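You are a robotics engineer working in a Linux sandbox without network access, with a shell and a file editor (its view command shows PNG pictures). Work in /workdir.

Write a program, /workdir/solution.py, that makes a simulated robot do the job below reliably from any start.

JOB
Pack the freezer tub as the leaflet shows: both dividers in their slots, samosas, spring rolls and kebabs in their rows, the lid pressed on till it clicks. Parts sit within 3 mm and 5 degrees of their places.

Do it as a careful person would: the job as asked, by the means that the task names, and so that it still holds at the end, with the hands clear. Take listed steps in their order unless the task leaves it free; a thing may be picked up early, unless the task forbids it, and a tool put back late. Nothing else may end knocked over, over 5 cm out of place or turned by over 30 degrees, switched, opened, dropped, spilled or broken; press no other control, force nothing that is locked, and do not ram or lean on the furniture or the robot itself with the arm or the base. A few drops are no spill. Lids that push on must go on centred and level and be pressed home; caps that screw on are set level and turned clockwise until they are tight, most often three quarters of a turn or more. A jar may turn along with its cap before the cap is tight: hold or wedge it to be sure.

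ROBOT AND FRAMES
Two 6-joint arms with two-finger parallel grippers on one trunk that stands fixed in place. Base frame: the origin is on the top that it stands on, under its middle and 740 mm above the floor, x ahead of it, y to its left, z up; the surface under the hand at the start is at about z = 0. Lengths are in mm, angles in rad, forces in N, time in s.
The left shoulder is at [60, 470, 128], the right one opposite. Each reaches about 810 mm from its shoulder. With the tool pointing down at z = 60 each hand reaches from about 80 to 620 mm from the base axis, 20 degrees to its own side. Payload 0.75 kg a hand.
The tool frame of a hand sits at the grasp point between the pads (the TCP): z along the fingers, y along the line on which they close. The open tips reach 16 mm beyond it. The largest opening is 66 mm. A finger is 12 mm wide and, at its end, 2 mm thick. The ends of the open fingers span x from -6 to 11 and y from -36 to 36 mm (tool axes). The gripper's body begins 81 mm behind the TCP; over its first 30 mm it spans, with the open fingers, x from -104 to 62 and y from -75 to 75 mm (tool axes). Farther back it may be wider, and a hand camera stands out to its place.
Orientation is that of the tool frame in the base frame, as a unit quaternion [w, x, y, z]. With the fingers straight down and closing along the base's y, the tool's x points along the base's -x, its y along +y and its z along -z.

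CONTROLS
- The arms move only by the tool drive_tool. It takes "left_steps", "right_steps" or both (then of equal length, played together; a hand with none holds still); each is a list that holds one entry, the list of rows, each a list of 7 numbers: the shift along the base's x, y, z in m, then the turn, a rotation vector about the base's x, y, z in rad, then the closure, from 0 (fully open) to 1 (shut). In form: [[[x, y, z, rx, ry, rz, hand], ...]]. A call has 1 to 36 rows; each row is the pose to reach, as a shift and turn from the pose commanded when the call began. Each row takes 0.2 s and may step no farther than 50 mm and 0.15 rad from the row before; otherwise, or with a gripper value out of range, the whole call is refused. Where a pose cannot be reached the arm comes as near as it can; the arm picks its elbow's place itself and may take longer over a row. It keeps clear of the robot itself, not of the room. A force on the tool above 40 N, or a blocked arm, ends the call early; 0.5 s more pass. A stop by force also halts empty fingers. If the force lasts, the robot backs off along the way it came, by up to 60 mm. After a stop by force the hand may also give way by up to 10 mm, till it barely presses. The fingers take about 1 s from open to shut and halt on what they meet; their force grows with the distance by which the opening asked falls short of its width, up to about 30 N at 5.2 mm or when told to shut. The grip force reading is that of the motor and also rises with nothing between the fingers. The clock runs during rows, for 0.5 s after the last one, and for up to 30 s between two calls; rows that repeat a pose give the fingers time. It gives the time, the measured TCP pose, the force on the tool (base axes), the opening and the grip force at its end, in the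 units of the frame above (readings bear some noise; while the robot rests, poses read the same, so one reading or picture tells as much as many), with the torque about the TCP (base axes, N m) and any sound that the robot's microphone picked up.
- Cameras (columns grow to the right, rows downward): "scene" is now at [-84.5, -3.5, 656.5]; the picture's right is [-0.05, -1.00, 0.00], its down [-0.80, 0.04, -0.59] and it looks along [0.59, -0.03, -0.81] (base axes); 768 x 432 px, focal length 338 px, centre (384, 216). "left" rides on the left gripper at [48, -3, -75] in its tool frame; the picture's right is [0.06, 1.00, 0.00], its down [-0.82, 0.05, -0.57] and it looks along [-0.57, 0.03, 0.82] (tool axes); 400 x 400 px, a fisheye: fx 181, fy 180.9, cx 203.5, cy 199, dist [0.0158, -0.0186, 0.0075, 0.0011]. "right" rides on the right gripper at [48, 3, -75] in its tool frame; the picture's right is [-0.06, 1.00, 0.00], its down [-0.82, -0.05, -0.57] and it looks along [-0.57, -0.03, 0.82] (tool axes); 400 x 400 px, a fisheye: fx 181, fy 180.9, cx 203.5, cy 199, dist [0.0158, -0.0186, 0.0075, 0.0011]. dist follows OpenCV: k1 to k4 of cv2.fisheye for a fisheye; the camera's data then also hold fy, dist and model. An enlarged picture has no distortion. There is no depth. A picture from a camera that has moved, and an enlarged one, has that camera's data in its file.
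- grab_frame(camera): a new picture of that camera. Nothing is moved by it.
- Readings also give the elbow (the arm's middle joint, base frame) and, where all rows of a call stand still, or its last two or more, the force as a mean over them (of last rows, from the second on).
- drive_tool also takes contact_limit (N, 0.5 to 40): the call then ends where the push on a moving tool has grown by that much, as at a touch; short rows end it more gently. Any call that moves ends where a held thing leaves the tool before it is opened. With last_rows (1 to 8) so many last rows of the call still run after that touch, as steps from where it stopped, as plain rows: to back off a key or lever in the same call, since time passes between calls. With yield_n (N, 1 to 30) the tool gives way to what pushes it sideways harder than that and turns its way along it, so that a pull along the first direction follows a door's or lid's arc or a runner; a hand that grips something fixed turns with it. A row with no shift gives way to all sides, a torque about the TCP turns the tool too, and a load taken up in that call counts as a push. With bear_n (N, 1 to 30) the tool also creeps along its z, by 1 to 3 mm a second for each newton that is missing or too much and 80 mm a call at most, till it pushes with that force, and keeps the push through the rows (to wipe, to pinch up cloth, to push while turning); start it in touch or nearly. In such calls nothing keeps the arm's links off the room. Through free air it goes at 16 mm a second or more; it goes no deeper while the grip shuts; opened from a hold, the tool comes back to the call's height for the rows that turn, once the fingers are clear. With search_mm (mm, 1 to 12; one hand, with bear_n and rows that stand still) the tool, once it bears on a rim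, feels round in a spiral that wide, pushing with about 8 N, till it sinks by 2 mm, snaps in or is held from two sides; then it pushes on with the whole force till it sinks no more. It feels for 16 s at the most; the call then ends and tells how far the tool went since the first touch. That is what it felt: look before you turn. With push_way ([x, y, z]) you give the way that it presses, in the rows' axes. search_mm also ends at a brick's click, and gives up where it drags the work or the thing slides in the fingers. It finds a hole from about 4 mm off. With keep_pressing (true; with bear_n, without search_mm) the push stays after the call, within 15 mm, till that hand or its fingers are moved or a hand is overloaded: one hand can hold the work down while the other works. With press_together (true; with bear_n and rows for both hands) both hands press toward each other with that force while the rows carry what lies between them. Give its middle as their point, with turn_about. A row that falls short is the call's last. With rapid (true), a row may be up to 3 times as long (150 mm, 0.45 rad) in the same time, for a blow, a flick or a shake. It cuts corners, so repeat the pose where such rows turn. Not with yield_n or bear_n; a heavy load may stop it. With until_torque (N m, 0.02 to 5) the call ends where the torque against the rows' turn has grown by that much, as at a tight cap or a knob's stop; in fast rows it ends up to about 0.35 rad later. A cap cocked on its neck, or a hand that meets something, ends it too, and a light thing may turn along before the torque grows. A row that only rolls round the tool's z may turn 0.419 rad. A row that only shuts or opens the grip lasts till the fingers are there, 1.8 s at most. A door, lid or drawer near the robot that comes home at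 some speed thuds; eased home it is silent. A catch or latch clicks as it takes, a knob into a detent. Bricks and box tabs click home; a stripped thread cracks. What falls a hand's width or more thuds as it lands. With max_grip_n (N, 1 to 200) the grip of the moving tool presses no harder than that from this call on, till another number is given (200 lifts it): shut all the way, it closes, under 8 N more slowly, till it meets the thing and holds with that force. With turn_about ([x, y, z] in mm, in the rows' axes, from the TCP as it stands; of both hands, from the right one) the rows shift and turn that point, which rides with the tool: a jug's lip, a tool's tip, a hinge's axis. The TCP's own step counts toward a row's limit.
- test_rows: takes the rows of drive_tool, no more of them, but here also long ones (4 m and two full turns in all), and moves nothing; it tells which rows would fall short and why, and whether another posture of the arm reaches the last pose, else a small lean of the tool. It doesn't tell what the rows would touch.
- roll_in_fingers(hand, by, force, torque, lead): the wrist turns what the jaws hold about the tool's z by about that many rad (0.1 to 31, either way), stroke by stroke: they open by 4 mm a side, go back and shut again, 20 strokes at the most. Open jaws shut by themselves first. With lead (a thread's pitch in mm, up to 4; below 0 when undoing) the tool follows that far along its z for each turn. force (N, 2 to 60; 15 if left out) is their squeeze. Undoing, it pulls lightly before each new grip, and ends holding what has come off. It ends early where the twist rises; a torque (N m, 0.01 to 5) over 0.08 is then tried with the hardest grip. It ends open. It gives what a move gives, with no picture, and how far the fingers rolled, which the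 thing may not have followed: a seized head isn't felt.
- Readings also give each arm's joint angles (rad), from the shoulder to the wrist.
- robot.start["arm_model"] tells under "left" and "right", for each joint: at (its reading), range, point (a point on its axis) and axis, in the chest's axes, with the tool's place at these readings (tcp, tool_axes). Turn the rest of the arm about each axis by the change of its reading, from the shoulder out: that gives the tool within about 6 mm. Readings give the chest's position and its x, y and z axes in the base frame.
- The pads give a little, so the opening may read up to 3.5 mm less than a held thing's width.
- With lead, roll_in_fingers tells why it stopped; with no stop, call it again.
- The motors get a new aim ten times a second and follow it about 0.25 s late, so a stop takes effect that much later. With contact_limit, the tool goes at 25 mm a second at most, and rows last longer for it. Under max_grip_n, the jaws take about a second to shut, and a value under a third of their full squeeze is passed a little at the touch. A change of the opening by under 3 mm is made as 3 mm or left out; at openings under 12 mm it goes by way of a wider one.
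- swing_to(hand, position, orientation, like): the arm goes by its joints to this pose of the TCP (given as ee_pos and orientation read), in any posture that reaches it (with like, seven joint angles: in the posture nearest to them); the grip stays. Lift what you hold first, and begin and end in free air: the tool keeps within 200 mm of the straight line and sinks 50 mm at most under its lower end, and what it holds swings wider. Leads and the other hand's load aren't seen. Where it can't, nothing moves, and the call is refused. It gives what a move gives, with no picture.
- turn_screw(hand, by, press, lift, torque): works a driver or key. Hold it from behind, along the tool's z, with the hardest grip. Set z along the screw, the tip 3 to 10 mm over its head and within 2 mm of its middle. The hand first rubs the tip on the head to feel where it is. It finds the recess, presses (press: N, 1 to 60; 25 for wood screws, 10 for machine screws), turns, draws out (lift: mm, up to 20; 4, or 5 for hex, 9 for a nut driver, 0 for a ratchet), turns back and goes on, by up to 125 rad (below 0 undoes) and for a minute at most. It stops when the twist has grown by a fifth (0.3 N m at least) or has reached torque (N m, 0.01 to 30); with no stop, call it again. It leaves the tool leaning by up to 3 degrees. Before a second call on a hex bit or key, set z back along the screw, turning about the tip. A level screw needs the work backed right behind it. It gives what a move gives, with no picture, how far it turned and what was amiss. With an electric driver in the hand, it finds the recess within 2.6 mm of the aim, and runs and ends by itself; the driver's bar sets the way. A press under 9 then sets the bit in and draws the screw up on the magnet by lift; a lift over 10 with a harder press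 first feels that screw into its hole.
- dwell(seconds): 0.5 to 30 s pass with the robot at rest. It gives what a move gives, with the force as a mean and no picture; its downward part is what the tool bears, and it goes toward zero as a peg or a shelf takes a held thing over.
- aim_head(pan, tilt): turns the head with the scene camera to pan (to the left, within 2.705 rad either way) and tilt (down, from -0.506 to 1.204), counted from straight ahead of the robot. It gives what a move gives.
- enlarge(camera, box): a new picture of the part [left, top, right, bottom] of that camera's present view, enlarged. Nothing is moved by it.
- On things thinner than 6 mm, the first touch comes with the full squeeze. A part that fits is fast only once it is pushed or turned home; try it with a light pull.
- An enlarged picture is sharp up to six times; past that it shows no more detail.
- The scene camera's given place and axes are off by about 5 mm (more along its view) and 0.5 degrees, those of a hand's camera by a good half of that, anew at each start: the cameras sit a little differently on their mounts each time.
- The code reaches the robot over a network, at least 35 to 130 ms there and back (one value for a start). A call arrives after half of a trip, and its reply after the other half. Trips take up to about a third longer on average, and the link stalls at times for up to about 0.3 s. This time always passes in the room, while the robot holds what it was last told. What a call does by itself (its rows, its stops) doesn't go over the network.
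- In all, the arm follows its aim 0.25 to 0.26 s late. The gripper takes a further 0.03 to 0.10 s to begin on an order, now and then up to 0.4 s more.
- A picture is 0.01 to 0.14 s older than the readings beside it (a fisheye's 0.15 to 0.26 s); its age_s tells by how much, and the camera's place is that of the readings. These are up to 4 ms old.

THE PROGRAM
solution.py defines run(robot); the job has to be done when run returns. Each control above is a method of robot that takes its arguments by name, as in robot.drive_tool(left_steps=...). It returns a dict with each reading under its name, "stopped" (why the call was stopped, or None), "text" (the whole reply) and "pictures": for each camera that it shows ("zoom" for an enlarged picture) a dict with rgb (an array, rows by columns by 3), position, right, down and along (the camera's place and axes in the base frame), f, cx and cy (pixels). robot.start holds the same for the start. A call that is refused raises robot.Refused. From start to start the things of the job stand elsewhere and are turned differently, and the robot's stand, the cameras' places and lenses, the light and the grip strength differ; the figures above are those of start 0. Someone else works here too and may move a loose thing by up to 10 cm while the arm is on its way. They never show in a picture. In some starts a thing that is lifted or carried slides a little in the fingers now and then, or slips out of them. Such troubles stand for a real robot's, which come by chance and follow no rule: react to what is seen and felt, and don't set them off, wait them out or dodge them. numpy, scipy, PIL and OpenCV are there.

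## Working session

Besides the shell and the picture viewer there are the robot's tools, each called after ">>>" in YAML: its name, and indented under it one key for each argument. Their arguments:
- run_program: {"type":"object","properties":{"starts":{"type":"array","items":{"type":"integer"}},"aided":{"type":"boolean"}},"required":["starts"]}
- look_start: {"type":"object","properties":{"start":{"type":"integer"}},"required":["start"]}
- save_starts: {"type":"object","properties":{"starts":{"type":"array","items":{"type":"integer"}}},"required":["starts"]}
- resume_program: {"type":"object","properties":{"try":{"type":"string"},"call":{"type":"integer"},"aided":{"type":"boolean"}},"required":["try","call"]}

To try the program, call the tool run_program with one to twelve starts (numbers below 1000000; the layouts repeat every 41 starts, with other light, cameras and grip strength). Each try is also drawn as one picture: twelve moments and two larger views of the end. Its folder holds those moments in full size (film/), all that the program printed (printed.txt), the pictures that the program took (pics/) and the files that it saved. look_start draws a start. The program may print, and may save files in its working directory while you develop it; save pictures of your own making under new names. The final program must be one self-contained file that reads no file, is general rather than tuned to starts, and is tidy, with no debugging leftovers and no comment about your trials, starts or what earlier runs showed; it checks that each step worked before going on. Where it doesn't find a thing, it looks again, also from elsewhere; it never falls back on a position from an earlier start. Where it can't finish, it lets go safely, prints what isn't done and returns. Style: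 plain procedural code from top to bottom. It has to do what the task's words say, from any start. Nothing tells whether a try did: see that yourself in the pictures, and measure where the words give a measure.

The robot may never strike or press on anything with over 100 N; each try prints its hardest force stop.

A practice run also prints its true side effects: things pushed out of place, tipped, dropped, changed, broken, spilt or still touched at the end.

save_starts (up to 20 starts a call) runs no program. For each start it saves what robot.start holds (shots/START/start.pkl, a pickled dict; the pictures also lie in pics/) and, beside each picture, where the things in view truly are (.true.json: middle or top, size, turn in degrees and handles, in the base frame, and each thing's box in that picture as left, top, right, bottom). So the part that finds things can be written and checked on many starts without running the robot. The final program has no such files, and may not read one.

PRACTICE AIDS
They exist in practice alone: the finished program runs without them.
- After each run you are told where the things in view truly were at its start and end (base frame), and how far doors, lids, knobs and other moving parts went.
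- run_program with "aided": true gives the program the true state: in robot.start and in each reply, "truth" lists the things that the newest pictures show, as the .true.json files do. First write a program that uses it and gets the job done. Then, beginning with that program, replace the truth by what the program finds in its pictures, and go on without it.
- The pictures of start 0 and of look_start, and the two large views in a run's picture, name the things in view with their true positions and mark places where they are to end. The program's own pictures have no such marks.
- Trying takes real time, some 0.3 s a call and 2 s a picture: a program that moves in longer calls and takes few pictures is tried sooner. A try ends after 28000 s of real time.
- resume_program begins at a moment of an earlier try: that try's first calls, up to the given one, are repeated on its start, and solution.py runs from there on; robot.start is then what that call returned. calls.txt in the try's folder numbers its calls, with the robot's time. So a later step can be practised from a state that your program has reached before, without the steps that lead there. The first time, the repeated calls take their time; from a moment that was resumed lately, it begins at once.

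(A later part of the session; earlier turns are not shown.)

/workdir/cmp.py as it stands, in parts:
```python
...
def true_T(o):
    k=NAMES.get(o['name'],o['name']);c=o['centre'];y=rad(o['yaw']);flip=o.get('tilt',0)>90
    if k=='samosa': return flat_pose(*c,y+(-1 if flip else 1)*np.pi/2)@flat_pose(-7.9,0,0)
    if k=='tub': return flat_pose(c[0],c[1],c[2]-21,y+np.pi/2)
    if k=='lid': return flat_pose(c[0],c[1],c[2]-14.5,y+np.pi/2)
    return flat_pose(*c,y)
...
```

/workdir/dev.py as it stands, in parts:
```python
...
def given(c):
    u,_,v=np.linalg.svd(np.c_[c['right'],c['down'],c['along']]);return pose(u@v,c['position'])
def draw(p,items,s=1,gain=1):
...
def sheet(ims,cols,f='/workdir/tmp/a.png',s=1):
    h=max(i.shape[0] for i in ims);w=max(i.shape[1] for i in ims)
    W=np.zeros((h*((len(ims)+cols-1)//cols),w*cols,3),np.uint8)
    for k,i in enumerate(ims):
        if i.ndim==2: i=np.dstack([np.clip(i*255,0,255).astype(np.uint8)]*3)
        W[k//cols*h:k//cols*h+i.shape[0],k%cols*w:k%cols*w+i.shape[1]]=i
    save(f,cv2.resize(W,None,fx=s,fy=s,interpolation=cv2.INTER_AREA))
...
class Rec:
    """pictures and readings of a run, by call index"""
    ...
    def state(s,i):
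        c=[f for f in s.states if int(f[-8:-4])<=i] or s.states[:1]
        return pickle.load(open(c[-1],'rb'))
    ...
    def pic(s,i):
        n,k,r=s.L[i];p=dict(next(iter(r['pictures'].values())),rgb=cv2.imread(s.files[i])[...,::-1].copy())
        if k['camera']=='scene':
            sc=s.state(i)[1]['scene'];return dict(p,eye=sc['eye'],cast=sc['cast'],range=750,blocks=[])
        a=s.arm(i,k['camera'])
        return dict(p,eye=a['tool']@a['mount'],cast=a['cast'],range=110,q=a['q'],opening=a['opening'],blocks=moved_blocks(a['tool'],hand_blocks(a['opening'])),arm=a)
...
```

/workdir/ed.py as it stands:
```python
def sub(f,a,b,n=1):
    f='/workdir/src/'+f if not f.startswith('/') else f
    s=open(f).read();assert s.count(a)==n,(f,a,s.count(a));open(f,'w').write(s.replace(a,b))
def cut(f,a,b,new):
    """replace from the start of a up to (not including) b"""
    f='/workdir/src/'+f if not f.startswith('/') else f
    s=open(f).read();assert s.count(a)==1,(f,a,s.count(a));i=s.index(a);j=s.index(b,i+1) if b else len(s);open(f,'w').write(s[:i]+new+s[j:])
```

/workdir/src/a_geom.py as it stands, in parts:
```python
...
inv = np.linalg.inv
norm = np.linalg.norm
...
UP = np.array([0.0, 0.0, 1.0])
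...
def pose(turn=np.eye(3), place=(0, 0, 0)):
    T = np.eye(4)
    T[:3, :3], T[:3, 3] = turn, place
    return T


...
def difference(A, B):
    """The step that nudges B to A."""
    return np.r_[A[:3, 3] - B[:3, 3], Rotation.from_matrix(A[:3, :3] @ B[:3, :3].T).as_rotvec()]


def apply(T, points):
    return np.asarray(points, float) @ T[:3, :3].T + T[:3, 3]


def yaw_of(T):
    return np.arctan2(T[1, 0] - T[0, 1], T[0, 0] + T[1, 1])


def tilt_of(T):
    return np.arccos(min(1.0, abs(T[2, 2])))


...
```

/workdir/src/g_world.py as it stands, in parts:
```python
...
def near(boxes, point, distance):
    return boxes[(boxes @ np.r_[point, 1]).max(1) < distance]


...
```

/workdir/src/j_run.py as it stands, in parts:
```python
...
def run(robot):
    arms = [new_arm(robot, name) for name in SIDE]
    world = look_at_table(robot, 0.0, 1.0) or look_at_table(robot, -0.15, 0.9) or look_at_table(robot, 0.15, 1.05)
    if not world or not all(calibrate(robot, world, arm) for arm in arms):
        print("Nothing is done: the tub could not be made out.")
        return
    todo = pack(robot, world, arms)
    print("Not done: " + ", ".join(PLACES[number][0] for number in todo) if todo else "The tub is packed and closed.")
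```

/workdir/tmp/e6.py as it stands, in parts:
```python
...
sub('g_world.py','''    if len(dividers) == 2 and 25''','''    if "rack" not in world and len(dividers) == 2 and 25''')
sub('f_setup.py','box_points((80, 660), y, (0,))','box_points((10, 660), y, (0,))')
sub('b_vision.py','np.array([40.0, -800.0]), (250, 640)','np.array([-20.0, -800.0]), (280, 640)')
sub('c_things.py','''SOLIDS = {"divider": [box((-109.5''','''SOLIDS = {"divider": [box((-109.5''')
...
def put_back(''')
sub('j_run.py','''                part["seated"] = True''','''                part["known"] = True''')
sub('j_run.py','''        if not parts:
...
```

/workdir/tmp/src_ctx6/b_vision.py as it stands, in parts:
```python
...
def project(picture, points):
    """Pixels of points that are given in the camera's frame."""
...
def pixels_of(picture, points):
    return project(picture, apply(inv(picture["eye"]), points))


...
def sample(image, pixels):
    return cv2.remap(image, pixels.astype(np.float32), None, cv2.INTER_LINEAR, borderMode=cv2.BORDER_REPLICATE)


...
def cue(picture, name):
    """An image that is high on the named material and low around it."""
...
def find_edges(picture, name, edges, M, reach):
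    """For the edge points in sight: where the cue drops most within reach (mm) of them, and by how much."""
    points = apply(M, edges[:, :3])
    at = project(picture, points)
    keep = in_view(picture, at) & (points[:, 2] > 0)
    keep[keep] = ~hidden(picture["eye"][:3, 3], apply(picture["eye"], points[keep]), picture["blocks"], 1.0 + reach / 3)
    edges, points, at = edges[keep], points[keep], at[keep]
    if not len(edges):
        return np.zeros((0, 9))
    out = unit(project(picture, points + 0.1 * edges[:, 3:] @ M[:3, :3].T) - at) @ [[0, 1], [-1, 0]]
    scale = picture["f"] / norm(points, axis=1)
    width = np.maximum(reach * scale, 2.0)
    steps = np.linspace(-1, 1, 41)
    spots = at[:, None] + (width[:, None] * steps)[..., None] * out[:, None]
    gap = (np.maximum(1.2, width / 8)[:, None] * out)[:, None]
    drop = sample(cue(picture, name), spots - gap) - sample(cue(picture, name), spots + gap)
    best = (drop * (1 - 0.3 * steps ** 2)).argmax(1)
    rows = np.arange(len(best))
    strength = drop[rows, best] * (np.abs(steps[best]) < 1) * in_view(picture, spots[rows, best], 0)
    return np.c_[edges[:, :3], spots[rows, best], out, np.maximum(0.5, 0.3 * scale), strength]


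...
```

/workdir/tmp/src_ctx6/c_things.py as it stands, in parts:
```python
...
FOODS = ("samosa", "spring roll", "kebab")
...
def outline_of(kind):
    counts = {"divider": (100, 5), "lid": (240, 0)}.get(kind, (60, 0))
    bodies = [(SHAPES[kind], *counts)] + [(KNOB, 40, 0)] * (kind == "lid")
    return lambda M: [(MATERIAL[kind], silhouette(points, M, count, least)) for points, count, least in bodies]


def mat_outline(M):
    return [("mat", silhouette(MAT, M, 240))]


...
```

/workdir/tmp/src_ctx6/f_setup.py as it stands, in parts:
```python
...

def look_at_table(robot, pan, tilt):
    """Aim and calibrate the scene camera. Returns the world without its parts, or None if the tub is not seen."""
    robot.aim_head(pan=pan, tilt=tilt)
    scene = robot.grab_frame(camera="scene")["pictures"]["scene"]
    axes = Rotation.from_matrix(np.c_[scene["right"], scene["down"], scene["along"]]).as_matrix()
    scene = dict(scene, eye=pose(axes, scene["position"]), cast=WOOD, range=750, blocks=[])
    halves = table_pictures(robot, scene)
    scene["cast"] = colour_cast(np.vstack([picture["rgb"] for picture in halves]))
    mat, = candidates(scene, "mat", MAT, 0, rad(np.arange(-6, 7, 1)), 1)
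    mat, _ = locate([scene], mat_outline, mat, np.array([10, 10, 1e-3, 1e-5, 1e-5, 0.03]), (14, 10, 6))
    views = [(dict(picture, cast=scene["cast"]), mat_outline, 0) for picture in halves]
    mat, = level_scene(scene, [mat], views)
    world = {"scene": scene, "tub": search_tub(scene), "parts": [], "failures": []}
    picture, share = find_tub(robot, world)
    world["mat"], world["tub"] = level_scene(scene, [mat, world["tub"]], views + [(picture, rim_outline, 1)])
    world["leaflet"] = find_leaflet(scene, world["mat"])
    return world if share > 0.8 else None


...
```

View /workdir/tmp/a.png

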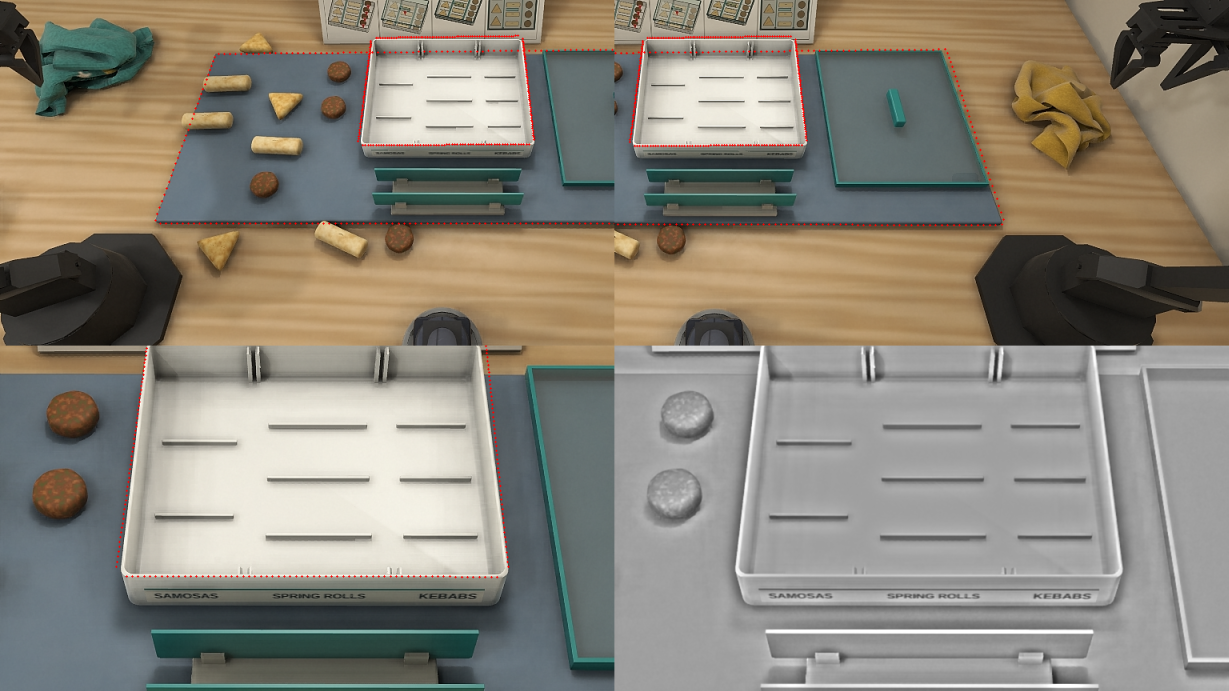

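```bash
cd /workdir && cat > t48.py <<'EOF'
from dev import *
import dev;dev.note=lambda *a:0
class Replay:
    def __init__(s,r,i): s.R=Rec(r);s.i=i
    def nxt(s):
        s.i=min(k for k in s.R.files if k>s.i);n,k,r=s.R.L[s.i];key=next(iter(r['pictures']))
        return {'pictures':{key:dict(r['pictures'][key],rgb=cv2.imread(s.R.files[s.i])[...,::-1].copy())}}
    def aim_head(s,**k): pass
    def grab_frame(s,**k): return s.nxt()
    def enlarge(s,**k): return s.nxt()
runs={}
for r in sorted(glob.glob('runs/02*_start*')): runs[int(r.split('start')[1])]=r
for st,r in sorted(runs.items()):
    robot=Replay(r,7);L=robot.R.L
    try: w=look_at_table(robot,0,1)
    except Exception as e: print(st,'EXC',e);continue
    if not w: print(st,'FAIL');continue
    tt=[true_T(o) for o in L[8][2]['truth'] if o['name']=='freezer tub'][0]
    e=difference(w['scene']['eye'],given(L[8][2]['pictures']['scene']))*[1,1,1,57.3,57.3,57.3]
    lid=[o for o in L[8][2]['truth'] if o['name']=='clear lid'][0]
    rack=[o for o in L[8][2]['truth'] if o['name']=='teal divider'][0]
    print(st,'f %.0f'%w['scene']['f'],'z,rx,ry',e[2:5].round(2),'tub err',(w['tub']-tt)[:2,3].round(1),'mat-tub err',((w['mat']-w['tub'])[:2,3]-(np.array([350,round(rack['centre'][1]/50)*50])-tt[:2,3])).round(1))
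EOF
python t48.py > tmp/before.txt; python - <<'EOF'
from ed import *
sub('b_vision.py','''    return np.c_[edges[:, :3], spots[rows, best], out, np.maximum(0.5, 0.3 * scale), strength]
''','''    found = np.c_[edges[:, :3], spots[rows, best], out, np.maximum(0.5, 0.3 * scale), strength]
    return found[sample(cue(picture, "teal"), spots).max(1) < 0.3] if name == "mat" else found
''')
sub('b_vision.py','''    """For the edge points in sight: where the cue drops most within reach (mm) of them, and by how much."""''','''    """For the edge points in sight: where the cue drops most within reach (mm) of them, and by how much.

    The lid's rim passes for the mat's edge, so that is left out where something teal is near.
    """''')
EOF
python t48.py > tmp/after.txt; paste -d'|' <(sed -E 's/ +/ /g; s/z,rx,ry|tub err|mat-//g' tmp/before.txt) <(sed -E 's/ +/ /g; s/z,rx,ry|tub err|mat-//g; s/^[0-9]+ f [0-9]+//' tmp/after.txt)
```

```text
0 f 338  [ 2.46 0.19 -0.14]  [1.3 4.4]  [ 0.1 -0.9]|  [ 3.63 0.15 -0.07]  [1. 4.]  [-0. 0.3]
1 f 345  [-9.44 -0.09 -0.71]  [-6.2 1.2]  [0.4 0.4]|  [-9.41 -0.1 -0.71]  [-6.2 1.1]  [0.4 0.3]
2 f 351  [-3.83 -0.5 -0.49]  [-5.8 10.2]  [ 0.2 -0.6]|  [-3.82 -0.5 -0.49]  [-5.9 10.3]  [ 0.2 -0.6]
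3 f 342  [-2.37 0.15 -0. ]  [-2.5 7.8]  [ 0. -1.]|  [-2.3 0.15 0. ]  [-2.5 7.8]  [ 0. -0.9]
4 f 261  [4.88 0.02 0.2 ]  [4.1 3.3]  [ 0.2 -0.1]|  [6.6 0.02 0.31]  [3.5 3.3]  [0. 1.]
5 f 280  [-6.1 -0.31 0.35]  [-0.1 10. ]  [ 0.1 -0.7]|  [-6.11 -0.32 0.35]  [-0.1 9.9]  [ 0.1 -0.7]
6 f 287  [4.87 0.59 0.09]  [11.8 7. ]  [0.3 0.2]|  [6.66 0.6 0.2 ]  [11.3 7.1]  [0.1 1.5]
7 f 336  [-5.91 -0.24 -0.08]  [ 3.9 -2.2]  [0.6 0.1]|  [-5.91 -0.26 -0.08]  [ 3.9 -2.3]  [0.6 0.1]
8 f 272  [ 4.39 -0.32 0.12]  [6.9 3.6]  [-0.5 -0.6]|  [ 5.96 -0.31 0.22]  [6.5 3.6]  [-0.7 0.6]
9 f 259  [-13.28 0.05 -0.49]  [-5.4 3.6]  [0.3 0.4]|  [-13.29 0.04 -0.49]  [-5.4 3.5]  [0.3 0.4]
10 f 348  [ 4.5 -0.08 0.15]  [7.5 4.8]  [ 0.6 -0.4]|  [ 4.54 -0.08 0.15]  [7.5 4.9]  [ 0.6 -0.3]
11 f 259  [ 1.63 0.1 -0.24]  [10.8 1.9]  [ 0.7 -0.3]|  [ 1.65 0.11 -0.24]  [10.8 1.9]  [ 0.7 -0.3]
12 f 309  [-0.31 -0.64 0.05]  [ 5.9 -2.5]  [ 0.5 -0.1]|  [-0.21 -0.64 0.05]  [ 5.9 -2.4]  [ 0.5 -0. ]
13 f 268  [ 2.64 0.04 -0.27]  [2.5 3.6]  [1. 0.4]|  [ 3.61 0.03 -0.21]  [2.2 3.5]  [0.8 1.2]
14 f 265  [-7.08 -0.54 -0.3 ]  [4.2 3.4]  [ 0.2 -0.5]|  [-7.03 -0.54 -0.3 ]  [4.2 3.4]  [ 0.2 -0.5]
15 f 340  [ 2.23 0.1 -0.46]  [ 7.5 -8.2]  [0.1 0.8]|  [ 3.48 0.1 -0.38]  [ 7.2 -8.3]  [-0. 1.6]
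16 f 326  [-9.65 -0.05 -0.02]  [ 3.5 -0.6]  [ 0.1 -0.3]|  [-8.06 -0.05 0.08]  [ 3.1 -0.8]  [-0.1 0.9]
17 f 262  [-3.13 0.41 -0.34]  [5.2 4.7]  [0.4 0.7]|  [-2.04 0.41 -0.27]  [5. 4.6]  [0.3 1.5]
41 FAIL|  [11.41 -0.25 -0.48]  [ 7.4 -0.3]  [0.1 1. ]
42 f 262  [ 1.71 -0.08 -0.27]  [ 7. -2.9]  [0.3 0.9]|  [ 1.72 -0.08 -0.27]  [ 7. -2.9]  [0.3 0.9]
43 f 273  [ 2.35 0.33 -0.18]  [4.2 0.2]  [0.6 0.5]|  [ 2.38 0.33 -0.18]  [4.2 0.2]  [0.6 0.5]
44 f 258  [-3.92 -0.55 -0.18]  [0.3 1.3]  [ 0.7 -0.1]|  [-3.83 -0.54 -0.17]  [0.2 1.3]  [ 0.7 -0.1]
45 f 301  [4.55 0.46 0.13]  [5.5 4.9]  [ 0.4 -0.1]|  [5.68 0.45 0.2 ]  [5.2 4.8]  [0.3 0.9]
46 f 261  [ 0.21 -0.43 0.23]  [4.7 7.4]  [ 0.4 -0.6]|  [ 0.25 -0.43 0.23]  [4.7 7.4]  [ 0.3 -0.5]
47 f 262  [ 1.67 0.31 -0.48]  [6.3 2. ]  [0.8 0.5]|  [ 3.34 0.31 -0.37]  [5.8 2. ]  [0.6 1.8]
48 f 268  [-1.74 0.04 0.15]  [ 1.3 -1.9]  [0.7 0.1]|  [-1.79 0.03 0.15]  [ 1.3 -1.9]  [0.7 0.1]
49 f 259  [-4.83 0.05 -0.54]  [6.8 7.6]  [-0.5 -1. ]|  [-3.57 0.04 -0.46]  [6.5 7.3]  [-0.7 0. ]
50 f 264  [ 2.87 0.04 -0.67]  [ 3.4 -3.1]  [0.3 0.5]|  [ 2.88 0.03 -0.67]  [ 3.4 -3.1]  [0.3 0.5]
51 f 322  [ 9.77 -0.07 -0.15]  [4.6 0. ]  [ 0.3 -0. ]|  [ 9.72 -0.07 -0.16]  [ 4.6 -0.1]  [ 0.3 -0.1]
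52 f 291  [ 3.56 0.29 -0.21]  [ 5.7 -1.6]  [0.6 0.1]|  [ 3.56 0.29 -0.21]  [ 5.7 -1.6]  [0.6 0.1]
53 f 354  [ 0.58 -0.17 -0.35]  [ 7.3 -0.6]  [0.1 0.4]|  [ 0.66 -0.17 -0.35]  [ 7.3 -0.7]  [0. 0.5]
54 f 323  [-0.39 0.36 -0.47]  [ 5.5 -0.6]  [0.6 0.1]|  [ 0.49 0.35 -0.42]  [ 5.3 -0.7]  [0.5 0.9]
55 f 332  [ 0.18 -0.23 0.27]  [-0. 3.1]  [ 0.2 -0.2]|  [ 0.14 -0.24 0.27]  [-0. 3.]  [ 0.2 -0.2]
56 f 258  [ 3.16 -0.26 -0.11]  [12.8 -6. ]  [0.7 0.6]|  [ 4.48 -0.27 -0.03]  [12.4 -6.1]  [0.5 1.7]
57 f 260  [ 2.63 0.16 -0.62]  [ 6.9 -0. ]  [0.4 0.1]|  [ 3.88 0.15 -0.54]  [ 6.6 -0.2]  [0.2 1.6]
58 f 319  [-0.6 0.43 -0.34]  [10.2 -3. ]  [0.5 0.5]|  [ 0.76 0.43 -0.26]  [ 9.8 -2.9]  [0.3 1.7]
59 f 308  [-4.91 0.3 0.13]  [ 3.7 -3.2]  [0.5 0.4]|  [-3.96 0.29 0.19]  [ 3.4 -3.4]  [0.3 1.3]
```

```bash
cd /workdir && for v in 'sample(cue(picture, "teal"), spots - gap)[rows, best] < 0.3' 'sample(cue(picture, "teal"), spots).max(1) < 0.6' 'sample(cue(picture, "teal"), spots - gap)[rows, best] < 0.5'; do V="$v" python - <<'EOF'
import re,os
f='/workdir/src/b_vision.py';s=open(f).read()
s=re.sub(r'return found\[.*\] if name',lambda m:'return found[%s] if name'%os.environ['V'],s);open(f,'w').write(s)
EOF
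python t48.py > tmp/after.txt; echo "$v"; grep -E "^(41|47|56|58|57|6|15|17|0) " tmp/after.txt | sed -E 's/ +/ /g; s/z,rx,ry|tub err|mat-//g'| tr '\n' ';' ; grep -c FAIL tmp/after.txt; done
```

```text
sample(cue(picture, "teal"), spots - gap)[rows, best] < 0.3
0 f 338  [ 3.63 0.14 -0.07]  [1. 3.9]  [-0. 0.3];6 f 287  [6.57 0.6 0.19]  [11.3 7.1]  [0.1 1.5];15 f 340  [ 3.54 0.1 -0.38]  [ 7.2 -8.3]  [-0. 1.6];17 f 262  [-1.93 0.41 -0.26]  [4.9 4.7]  [0.2 1.6];41 f 261  [11.44 -0.25 -0.48]  [ 7.4 -0.3]  [0.1 1. ];47 f 262  [ 3.34 0.32 -0.37]  [5.8 2. ]  [0.6 1.8];56 f 258  [ 4.52 -0.27 -0.02]  [12.4 -6.1]  [0.5 1.7];57 f 260  [ 3.79 0.15 -0.55]  [ 6.6 -0.2]  [0.2 1.6];58 f 319  [ 0.77 0.42 -0.26]  [ 9.8 -3. ]  [0.3 1.6];0
sample(cue(picture, "teal"), spots).max(1) < 0.6
0 f 338  [ 3.66 0.15 -0.07]  [0.9 4. ]  [-0. 0.3];6 f 287  [6.69 0.59 0.2 ]  [11.2 7. ]  [0.1 1.5];15 f 340  [ 3.48 0.09 -0.38]  [ 7.2 -8.3]  [-0. 1.6];17 f 262  [-1.95 0.41 -0.27]  [4.9 4.7]  [0.3 1.6];41 f 261  [11.42 -0.24 -0.48]  [ 7.4 -0.2]  [0.1 1.1];47 f 262  [ 3.31 0.31 -0.37]  [5.8 2. ]  [0.6 1.8];56 f 258  [ 4.43 -0.27 -0.03]  [12.4 -6.1]  [0.5 1.7];57 f 260  [ 3.79 0.15 -0.55]  [ 6.6 -0.3]  [0.2 1.6];58 f 319  [ 0.77 0.42 -0.26]  [ 9.8 -3. ]  [0.3 1.6];0
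sample(cue(picture, "teal"), spots - gap)[rows, best] < 0.5
0 f 338  [ 3.67 0.15 -0.07]  [1. 4.]  [-0. 0.4];6 f 287  [6.57 0.59 0.2 ]  [11.3 7. ]  [0.1 1.4];15 f 340  [ 3.48 0.1 -0.38]  [ 7.2 -8.3]  [-0. 1.6];17 f 262  [-2.41 0.41 -0.29]  [5. 4.7]  [0.3 1.3];41 f 261  [11.41 -0.25 -0.48]  [ 7.4 -0.3]  [0.1 1. ];47 f 262  [ 3.27 0.32 -0.37]  [5.8 2. ]  [0.6 1.8];56 f 258  [ 4.44 -0.27 -0.03]  [12.4 -6.1]  [0.5 1.7];57 f 260  [ 3.79 0.15 -0.55]  [ 6.6 -0.2]  [0.2 1.6];58 f 319  [ 0.67 0.42 -0.27]  [ 9.8 -3. ]  [0.3 1.6];0
```

```bash
cd /workdir && python - <<'EOF'
import re,os
f='/workdir/src/b_vision.py';s=open(f).read()
s=re.sub(r'return found\[.*\] if name',lambda m:'return found[sample(cue(picture, "teal"), spots).max(1) < 0.5] if name',s);open(f,'w').write(s)
EOF
cat > t49.py <<'EOF'
exec(open('t48.py').read().split('for st,r in')[0])
ims=[]
for st in (47,58,52):
    robot=Replay(runs[st],7);w=look_at_table(robot,0,1);R=robot.R
    out=[]
    for i in (9,10):
        p=dict(R.L[i][2]['pictures']['zoom'],rgb=cv2.imread(R.files[i])[...,::-1].copy(),eye=w['scene']['eye'],cast=w['scene']['cast'],range=750,blocks=[])
        M=inv(p['eye'])@w['mat'];f=find_edges(p,'mat',mat_outline(M)[0][1],M,3);f=f[f[:,8]>.2]
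        r=((f[:,3:5]-project(p,apply(M,f[:,:3])))*f[:,5:7]).sum(1)/(p['f']/norm(apply(M,f[:,:3]),axis=1))
        for name,m in (('near',f[:,0]<-165),('far',f[:,0]>165),('left',f[:,1]>425),('right',f[:,1]<-425)):
            if m.sum()>3: print(st,i,name,m.sum(),np.median(r[m]).round(1),r[m][::max(1,m.sum()//10)].round(1))
    q=pixels_of(p,apply(w['mat'],[[-100,-430,12]]))[0].astype(int)
    im=draw(p,[(mat_outline,w['mat'])],3);ims.append(im[(q[1]-70)*3:(q[1]+70)*3,(q[0]-70)*3:(q[0]+70)*3])
sheet(ims,3)
EOF
python t49.py
```

```text
47 9 near 73 0.1 [ 0.3  0.  -0.6  0.1 -0.1  0.   0.1 -0.3 -0.1  0.   0.1]
47 9 far 34 0.5 [0.5 0.6 0.8 0.9 0.6 0.5 0.5 0.6 0.  0.2 0.2 0.2]
47 9 left 31 0.2 [-0.2  0.5  0.5  0.2  0.3  0.   0.2  0.   0.3 -0.3  0.3]
47 10 near 68 0.1 [-0.1 -0.4  0.1  0.3 -0.3 -0.1  0.   0.1  0.3  0.   0.1  0.4]
47 10 far 31 0.5 [0.3 0.2 0.2 0.3 0.5 0.6 0.8 0.6 0.5 0.5 0.6]
47 10 right 6 2.1 [1.9 2.1 2.2 2.2 2.2 0.3]
58 9 near 79 0.0 [-0.1  0.4 -0.1 -0.1  0.   0.   0.   0.   0.   0.1  0.1  0.3]
58 9 far 39 0.5 [0.6 0.5 0.5 0.6 0.8 0.5 0.5 0.6 0.6 0.2 0.  0.2 0.2]
58 9 left 26 0.1 [ 0.3  0.5  0.5  0.2  0.  -0.2  0.3  0.5  0.3  0.4  0.  -0.1  0.1]
58 10 near 68 0.1 [ 0.3 -0.4  0.3  0.4  0.4 -0.1 -0.1  0.4  0.   0.   0.   0.9]
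58 10 far 31 0.3 [ 0.   0.5 -0.3 -0.2  0.   0.3  1.1  1.2  1.4  0.9  0.3]
58 10 right 6 1.7 [1.2 2.2 2.2 1.6 1.8 0. ]
52 9 near 61 0.1 [-0.7  0.9  0.1  0.1 -0.1  0.1  0.1  0.1  0.   0.1  0. ]
52 9 far 33 0.3 [ 0.8  0.8  0.6  0.9  0.2  0.2  0.9 -1.1  0.3 -0.2  0. ]
52 9 left 22 1.0 [ 1.1  1.2  1.2  0.8  1.2  1.5  1.   0.1  0.9  0.4 -0.7]
52 10 near 72 0.1 [ 0.1  0.1 -0.3  0.1  0.1  0.   0.1  0.   0.1  0.   0. ]
52 10 far 40 0.6 [0.  0.2 0.5 0.7 0.7 0.8 0.8 0.9 0.2 0.2]
52 10 right 29 0.5 [1.1 0.2 0.6 0.5 0.3 0.6 0.6 0.6 0.8 0.8 0.7 0.7 0.5 0.4 0. ]
```

View /workdir/tmp/a.png

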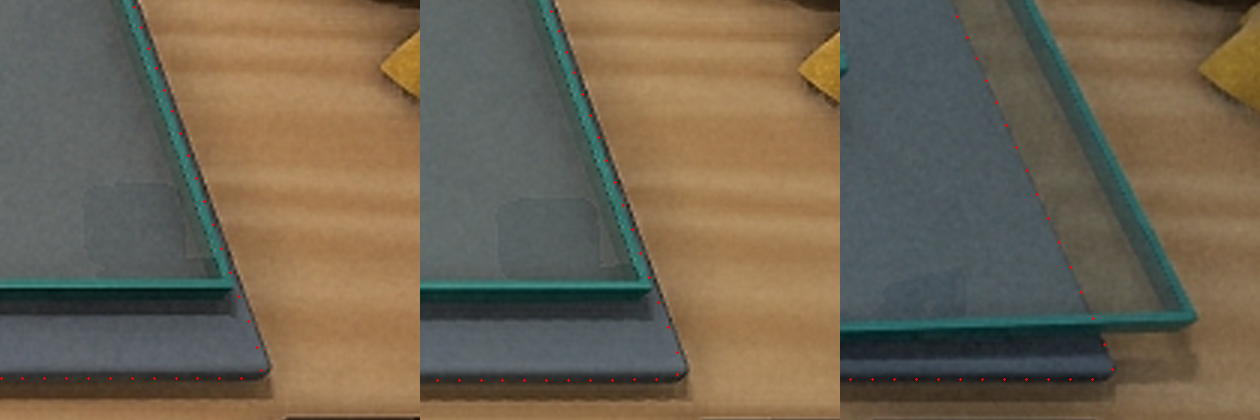

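```bash
cd /workdir && sed -i 's/\.max(1) < 0.5\] if name == "mat" else found/.max(1) < 0.5] if name == "mat" and reach > 2 else found/' src/b_vision.py && sed -i "s/The lid's rim passes for the mat's edge, so that is left out where something teal is near./The lid's rim passes for the mat's edge, so a wide search leaves that out where something teal is near./" src/b_vision.py && python t48.py > tmp/after.txt; sed -E 's/ +/ /g; s/z,rx,ry|tub err|mat-//g' tmp/after.txt | awk '{printf "%s | ", $0; if (NR%3==0) print ""}' | sed -E 's/f [0-9]+ //g; s/ +/ /g'
```

```text
0 [ 3.22 0.15 -0.09] [1.1 4. ] [0. 0.] | 1 [-9.46 -0.09 -0.71] [-6.2 1.2] [0.4 0.4] | 2 [-3.8 -0.5 -0.49] [-5.9 10.3] [ 0.2 -0.6] | 
3 [-2.37 0.15 0. ] [-2.5 7.8] [ 0. -1.] | 4 [4.92 0.02 0.2 ] [4. 3.3] [ 0.2 -0.1] | 5 [-6.12 -0.31 0.35] [-0.1 10. ] [ 0.1 -0.7] | 
6 [4.94 0.6 0.09] [11.8 7. ] [0.3 0.3] | 7 [-5.92 -0.24 -0.08] [ 3.9 -2.2] [0.6 0.1] | 8 [ 4.45 -0.31 0.12] [6.9 3.8] [-0.6 -0.5] | 
9 [-13.32 0.05 -0.5 ] [-5.4 3.6] [0.3 0.4] | 10 [ 4.49 -0.08 0.15] [7.6 4.9] [ 0.6 -0.4] | 11 [ 1.65 0.11 -0.24] [10.8 1.9] [ 0.7 -0.3] | 
12 [-0.3 -0.64 0.05] [ 5.9 -2.5] [ 0.5 -0.1] | 13 [ 2.68 0.04 -0.27] [2.5 3.6] [0.9 0.4] | 14 [-7.09 -0.54 -0.3 ] [4.2 3.4] [ 0.2 -0.5] | 
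15 [ 2.27 0.1 -0.45] [ 7.5 -8.3] [0.1 0.8] | 16 [-9.67 -0.05 -0.02] [ 3.5 -0.7] [ 0.1 -0.3] | 17 [-3.09 0.42 -0.34] [5.2 4.7] [0.4 0.8] | 
41 [12.01 -0.15 -0.34] [5.9 0.8] [-0. 0.6] | 42 [ 1.68 -0.08 -0.27] [ 7. -2.9] [0.3 0.9] | 43 [ 2.39 0.33 -0.18] [4.2 0.2] [0.6 0.5] | 
44 [-3.92 -0.54 -0.18] [0.3 1.3] [ 0.7 -0.1] | 45 [4.58 0.46 0.14] [5.5 4.9] [ 0.4 -0. ] | 46 [ 0.23 -0.43 0.23] [4.7 7.4] [ 0.4 -0.6] | 
47 [ 1.74 0.32 -0.47] [6.3 2. ] [0.8 0.6] | 48 [-1.72 0.04 0.15] [ 1.3 -1.8] [0.7 0.1] | 49 [-4.86 0.05 -0.54] [6.8 7.5] [-0.5 -1. ] | 
50 [ 2.83 0.03 -0.68] [ 3.4 -3.2] [0.3 0.5] | 51 [ 9.75 -0.07 -0.15] [4.6 0. ] [ 0.3 -0. ] | 52 [ 3.64 0.3 -0.21] [ 5.6 -1.6] [0.6 0.1] | 
53 [ 0.57 -0.16 -0.35] [ 7.3 -0.6] [0. 0.5] | 54 [-0.34 0.36 -0.47] [ 5.5 -0.5] [0.6 0.1] | 55 [ 0.18 -0.23 0.27] [-0. 3.] [ 0.2 -0.2] | 
56 [ 3.17 -0.27 -0.11] [12.8 -6.1] [0.7 0.6] | 57 [ 2.67 0.16 -0.62] [ 6.9 -0. ] [0.4 0.2] | 58 [-0.58 0.42 -0.34] [10.2 -3.1] [0.5 0.4] | 
59 [-4.89 0.29 0.13] [ 3.7 -3.4] [0.5 0.3] | 
```

```bash
cd /workdir && python - <<'EOF'
from ed import *
sub('f_setup.py','def look_at_table(robot, pan, tilt):\n    """Aim and calibrate the scene camera. Returns the world without its parts, or None if the tub is not seen."""','def look_at_table(robot, pan, tilt, lift):\n    """Aim and calibrate the scene camera, from a guess at its height\'s error. Returns the world without its parts, or None."""')
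sub('f_setup.py','eye=pose(axes, scene["position"]), cast','eye=pose(axes, scene["position"] + UP * lift), cast')
sub('j_run.py','look_at_table(robot, 0.0, 1.0) or look_at_table(robot, -0.15, 0.9) or look_at_table(robot, 0.15, 1.05)','look_at_table(robot, 0.0, 1.0, 0) or look_at_table(robot, -0.15, 0.9, 10) or look_at_table(robot, 0.15, 1.05, -10)')
EOF
sed -i 's/look_at_table(robot,0,1)/look_at_table(robot,0,1,0)/' t48.py t49.py
cat > t50.py <<'EOF'
from dev import *
ims=[]
for st,i in ((42,372),(44,548),(45,440),(47,839)):
    R=Rec('runs/028_start%d'%st);arms,w=R.state(i)
    c={42:(492,140),44:(412,84),45:(502,-58),47:(398,57)}[st]
    print('==',st)
    for p in w['parts']:
        if p['kind'] in FOODS and norm(p['T'][:2,3]-c)<60: print(p['kind'],p['T'][:3,3],np.degrees([yaw_of(p['T']),tilt_of(p['T'])]),round(p['share'],2),p.get('known'))
    print([(o['name'],o['centre'],o['yaw'],o['tilt']) for o in R.L[i-1][2]['truth'] if norm(np.array(o['centre'][:2])-c)<60 and o['name'] in FOODS])
    p=R.pic(i-1);q=pixels_of(p,[[*c,20]])[0].astype(int)
    im=draw(p,[(outline_of(x['kind']),x['T']) for x in w['parts'] if x['kind'] in FOODS],3);ims.append(im[max(0,q[1]-50)*3:(q[1]+50)*3,(q[0]-50)*3:(q[0]+50)*3])
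    print([l for l in R.notes if 'inspect' in l[1] and 'array' not in l[1]][2:][:4] if st in (42,44) else '')
sheet(ims,4)
EOF
python t50.py
```

```text
== 42
samosa [506.55 137.49  30.98] [87.21 65.66] 0.98 True
kebab [490.33 165.84  20.47] [0.   0.66] 0.75 None
[('samosa', [492.0, 140.0, 26.0], 145.0, 68), ('kebab', [482.0, 169.0, 21.0], 143.0, 0)]
[(239, 'inspect 0.98  [506.5 137.5  31. ] [87.2 65.7] [([492.0, 140.0, 26.0], 145.0, 68)]'), (344, 'inspect 0.95 resting [146.8 291.9  12.2] [-102.3    4.4] [([134.0, 284.0, 11.0], 168.0, 0)]')]
== 44
kebab [384.31  88.03  20.87] [-0.    0.08] 1.0 None
kebab [466.22  89.04  20.68] [0.   0.26] 0.9 None
[('samosa', [412.0, 84.0, 26.0], -71.0, 79), ('kebab', [465.0, 87.0, 21.0], -90.0, 0), ('kebab', [383.0, 87.0, 21.0], -21.0, 0)]
[(201, 'inspect 0.99  [444.8  58.4  24.9] [ 1.7 12.3] [([451.0, 57.0, 26.0], -88.0, 12)]'), (231, 'inspect 0.98 resting [367.4 161.   22.8] [77.5  0.4] [([368.0, 167.0, 23.0], -12.0, 0)]'), (264, 'inspect 0.83  [ 682.8 -253.7   17.5] [ 3.7 13.7] []'), (294, 'inspect 0.99 resting [251.9 190.2  22. ] [88.3  0. ] [([243.0, 184.0, 23.0], 118.0, 0)]')]
== 45
spring roll [510.74 -52.06  27.2 ] [91.99  6.09] 0.92 True
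[('spring roll', [502.0, -58.0, 30.0], -90.0, 90)]

== 47
samosa [407.72  87.52  26.62] [-0.34  0.61] 0.72 None
[('samosa', [410.0, 85.0, 26.0], 90.0, 177), ('spring roll', [398.0, 57.0, 42.0], 0.0, 42)]
```

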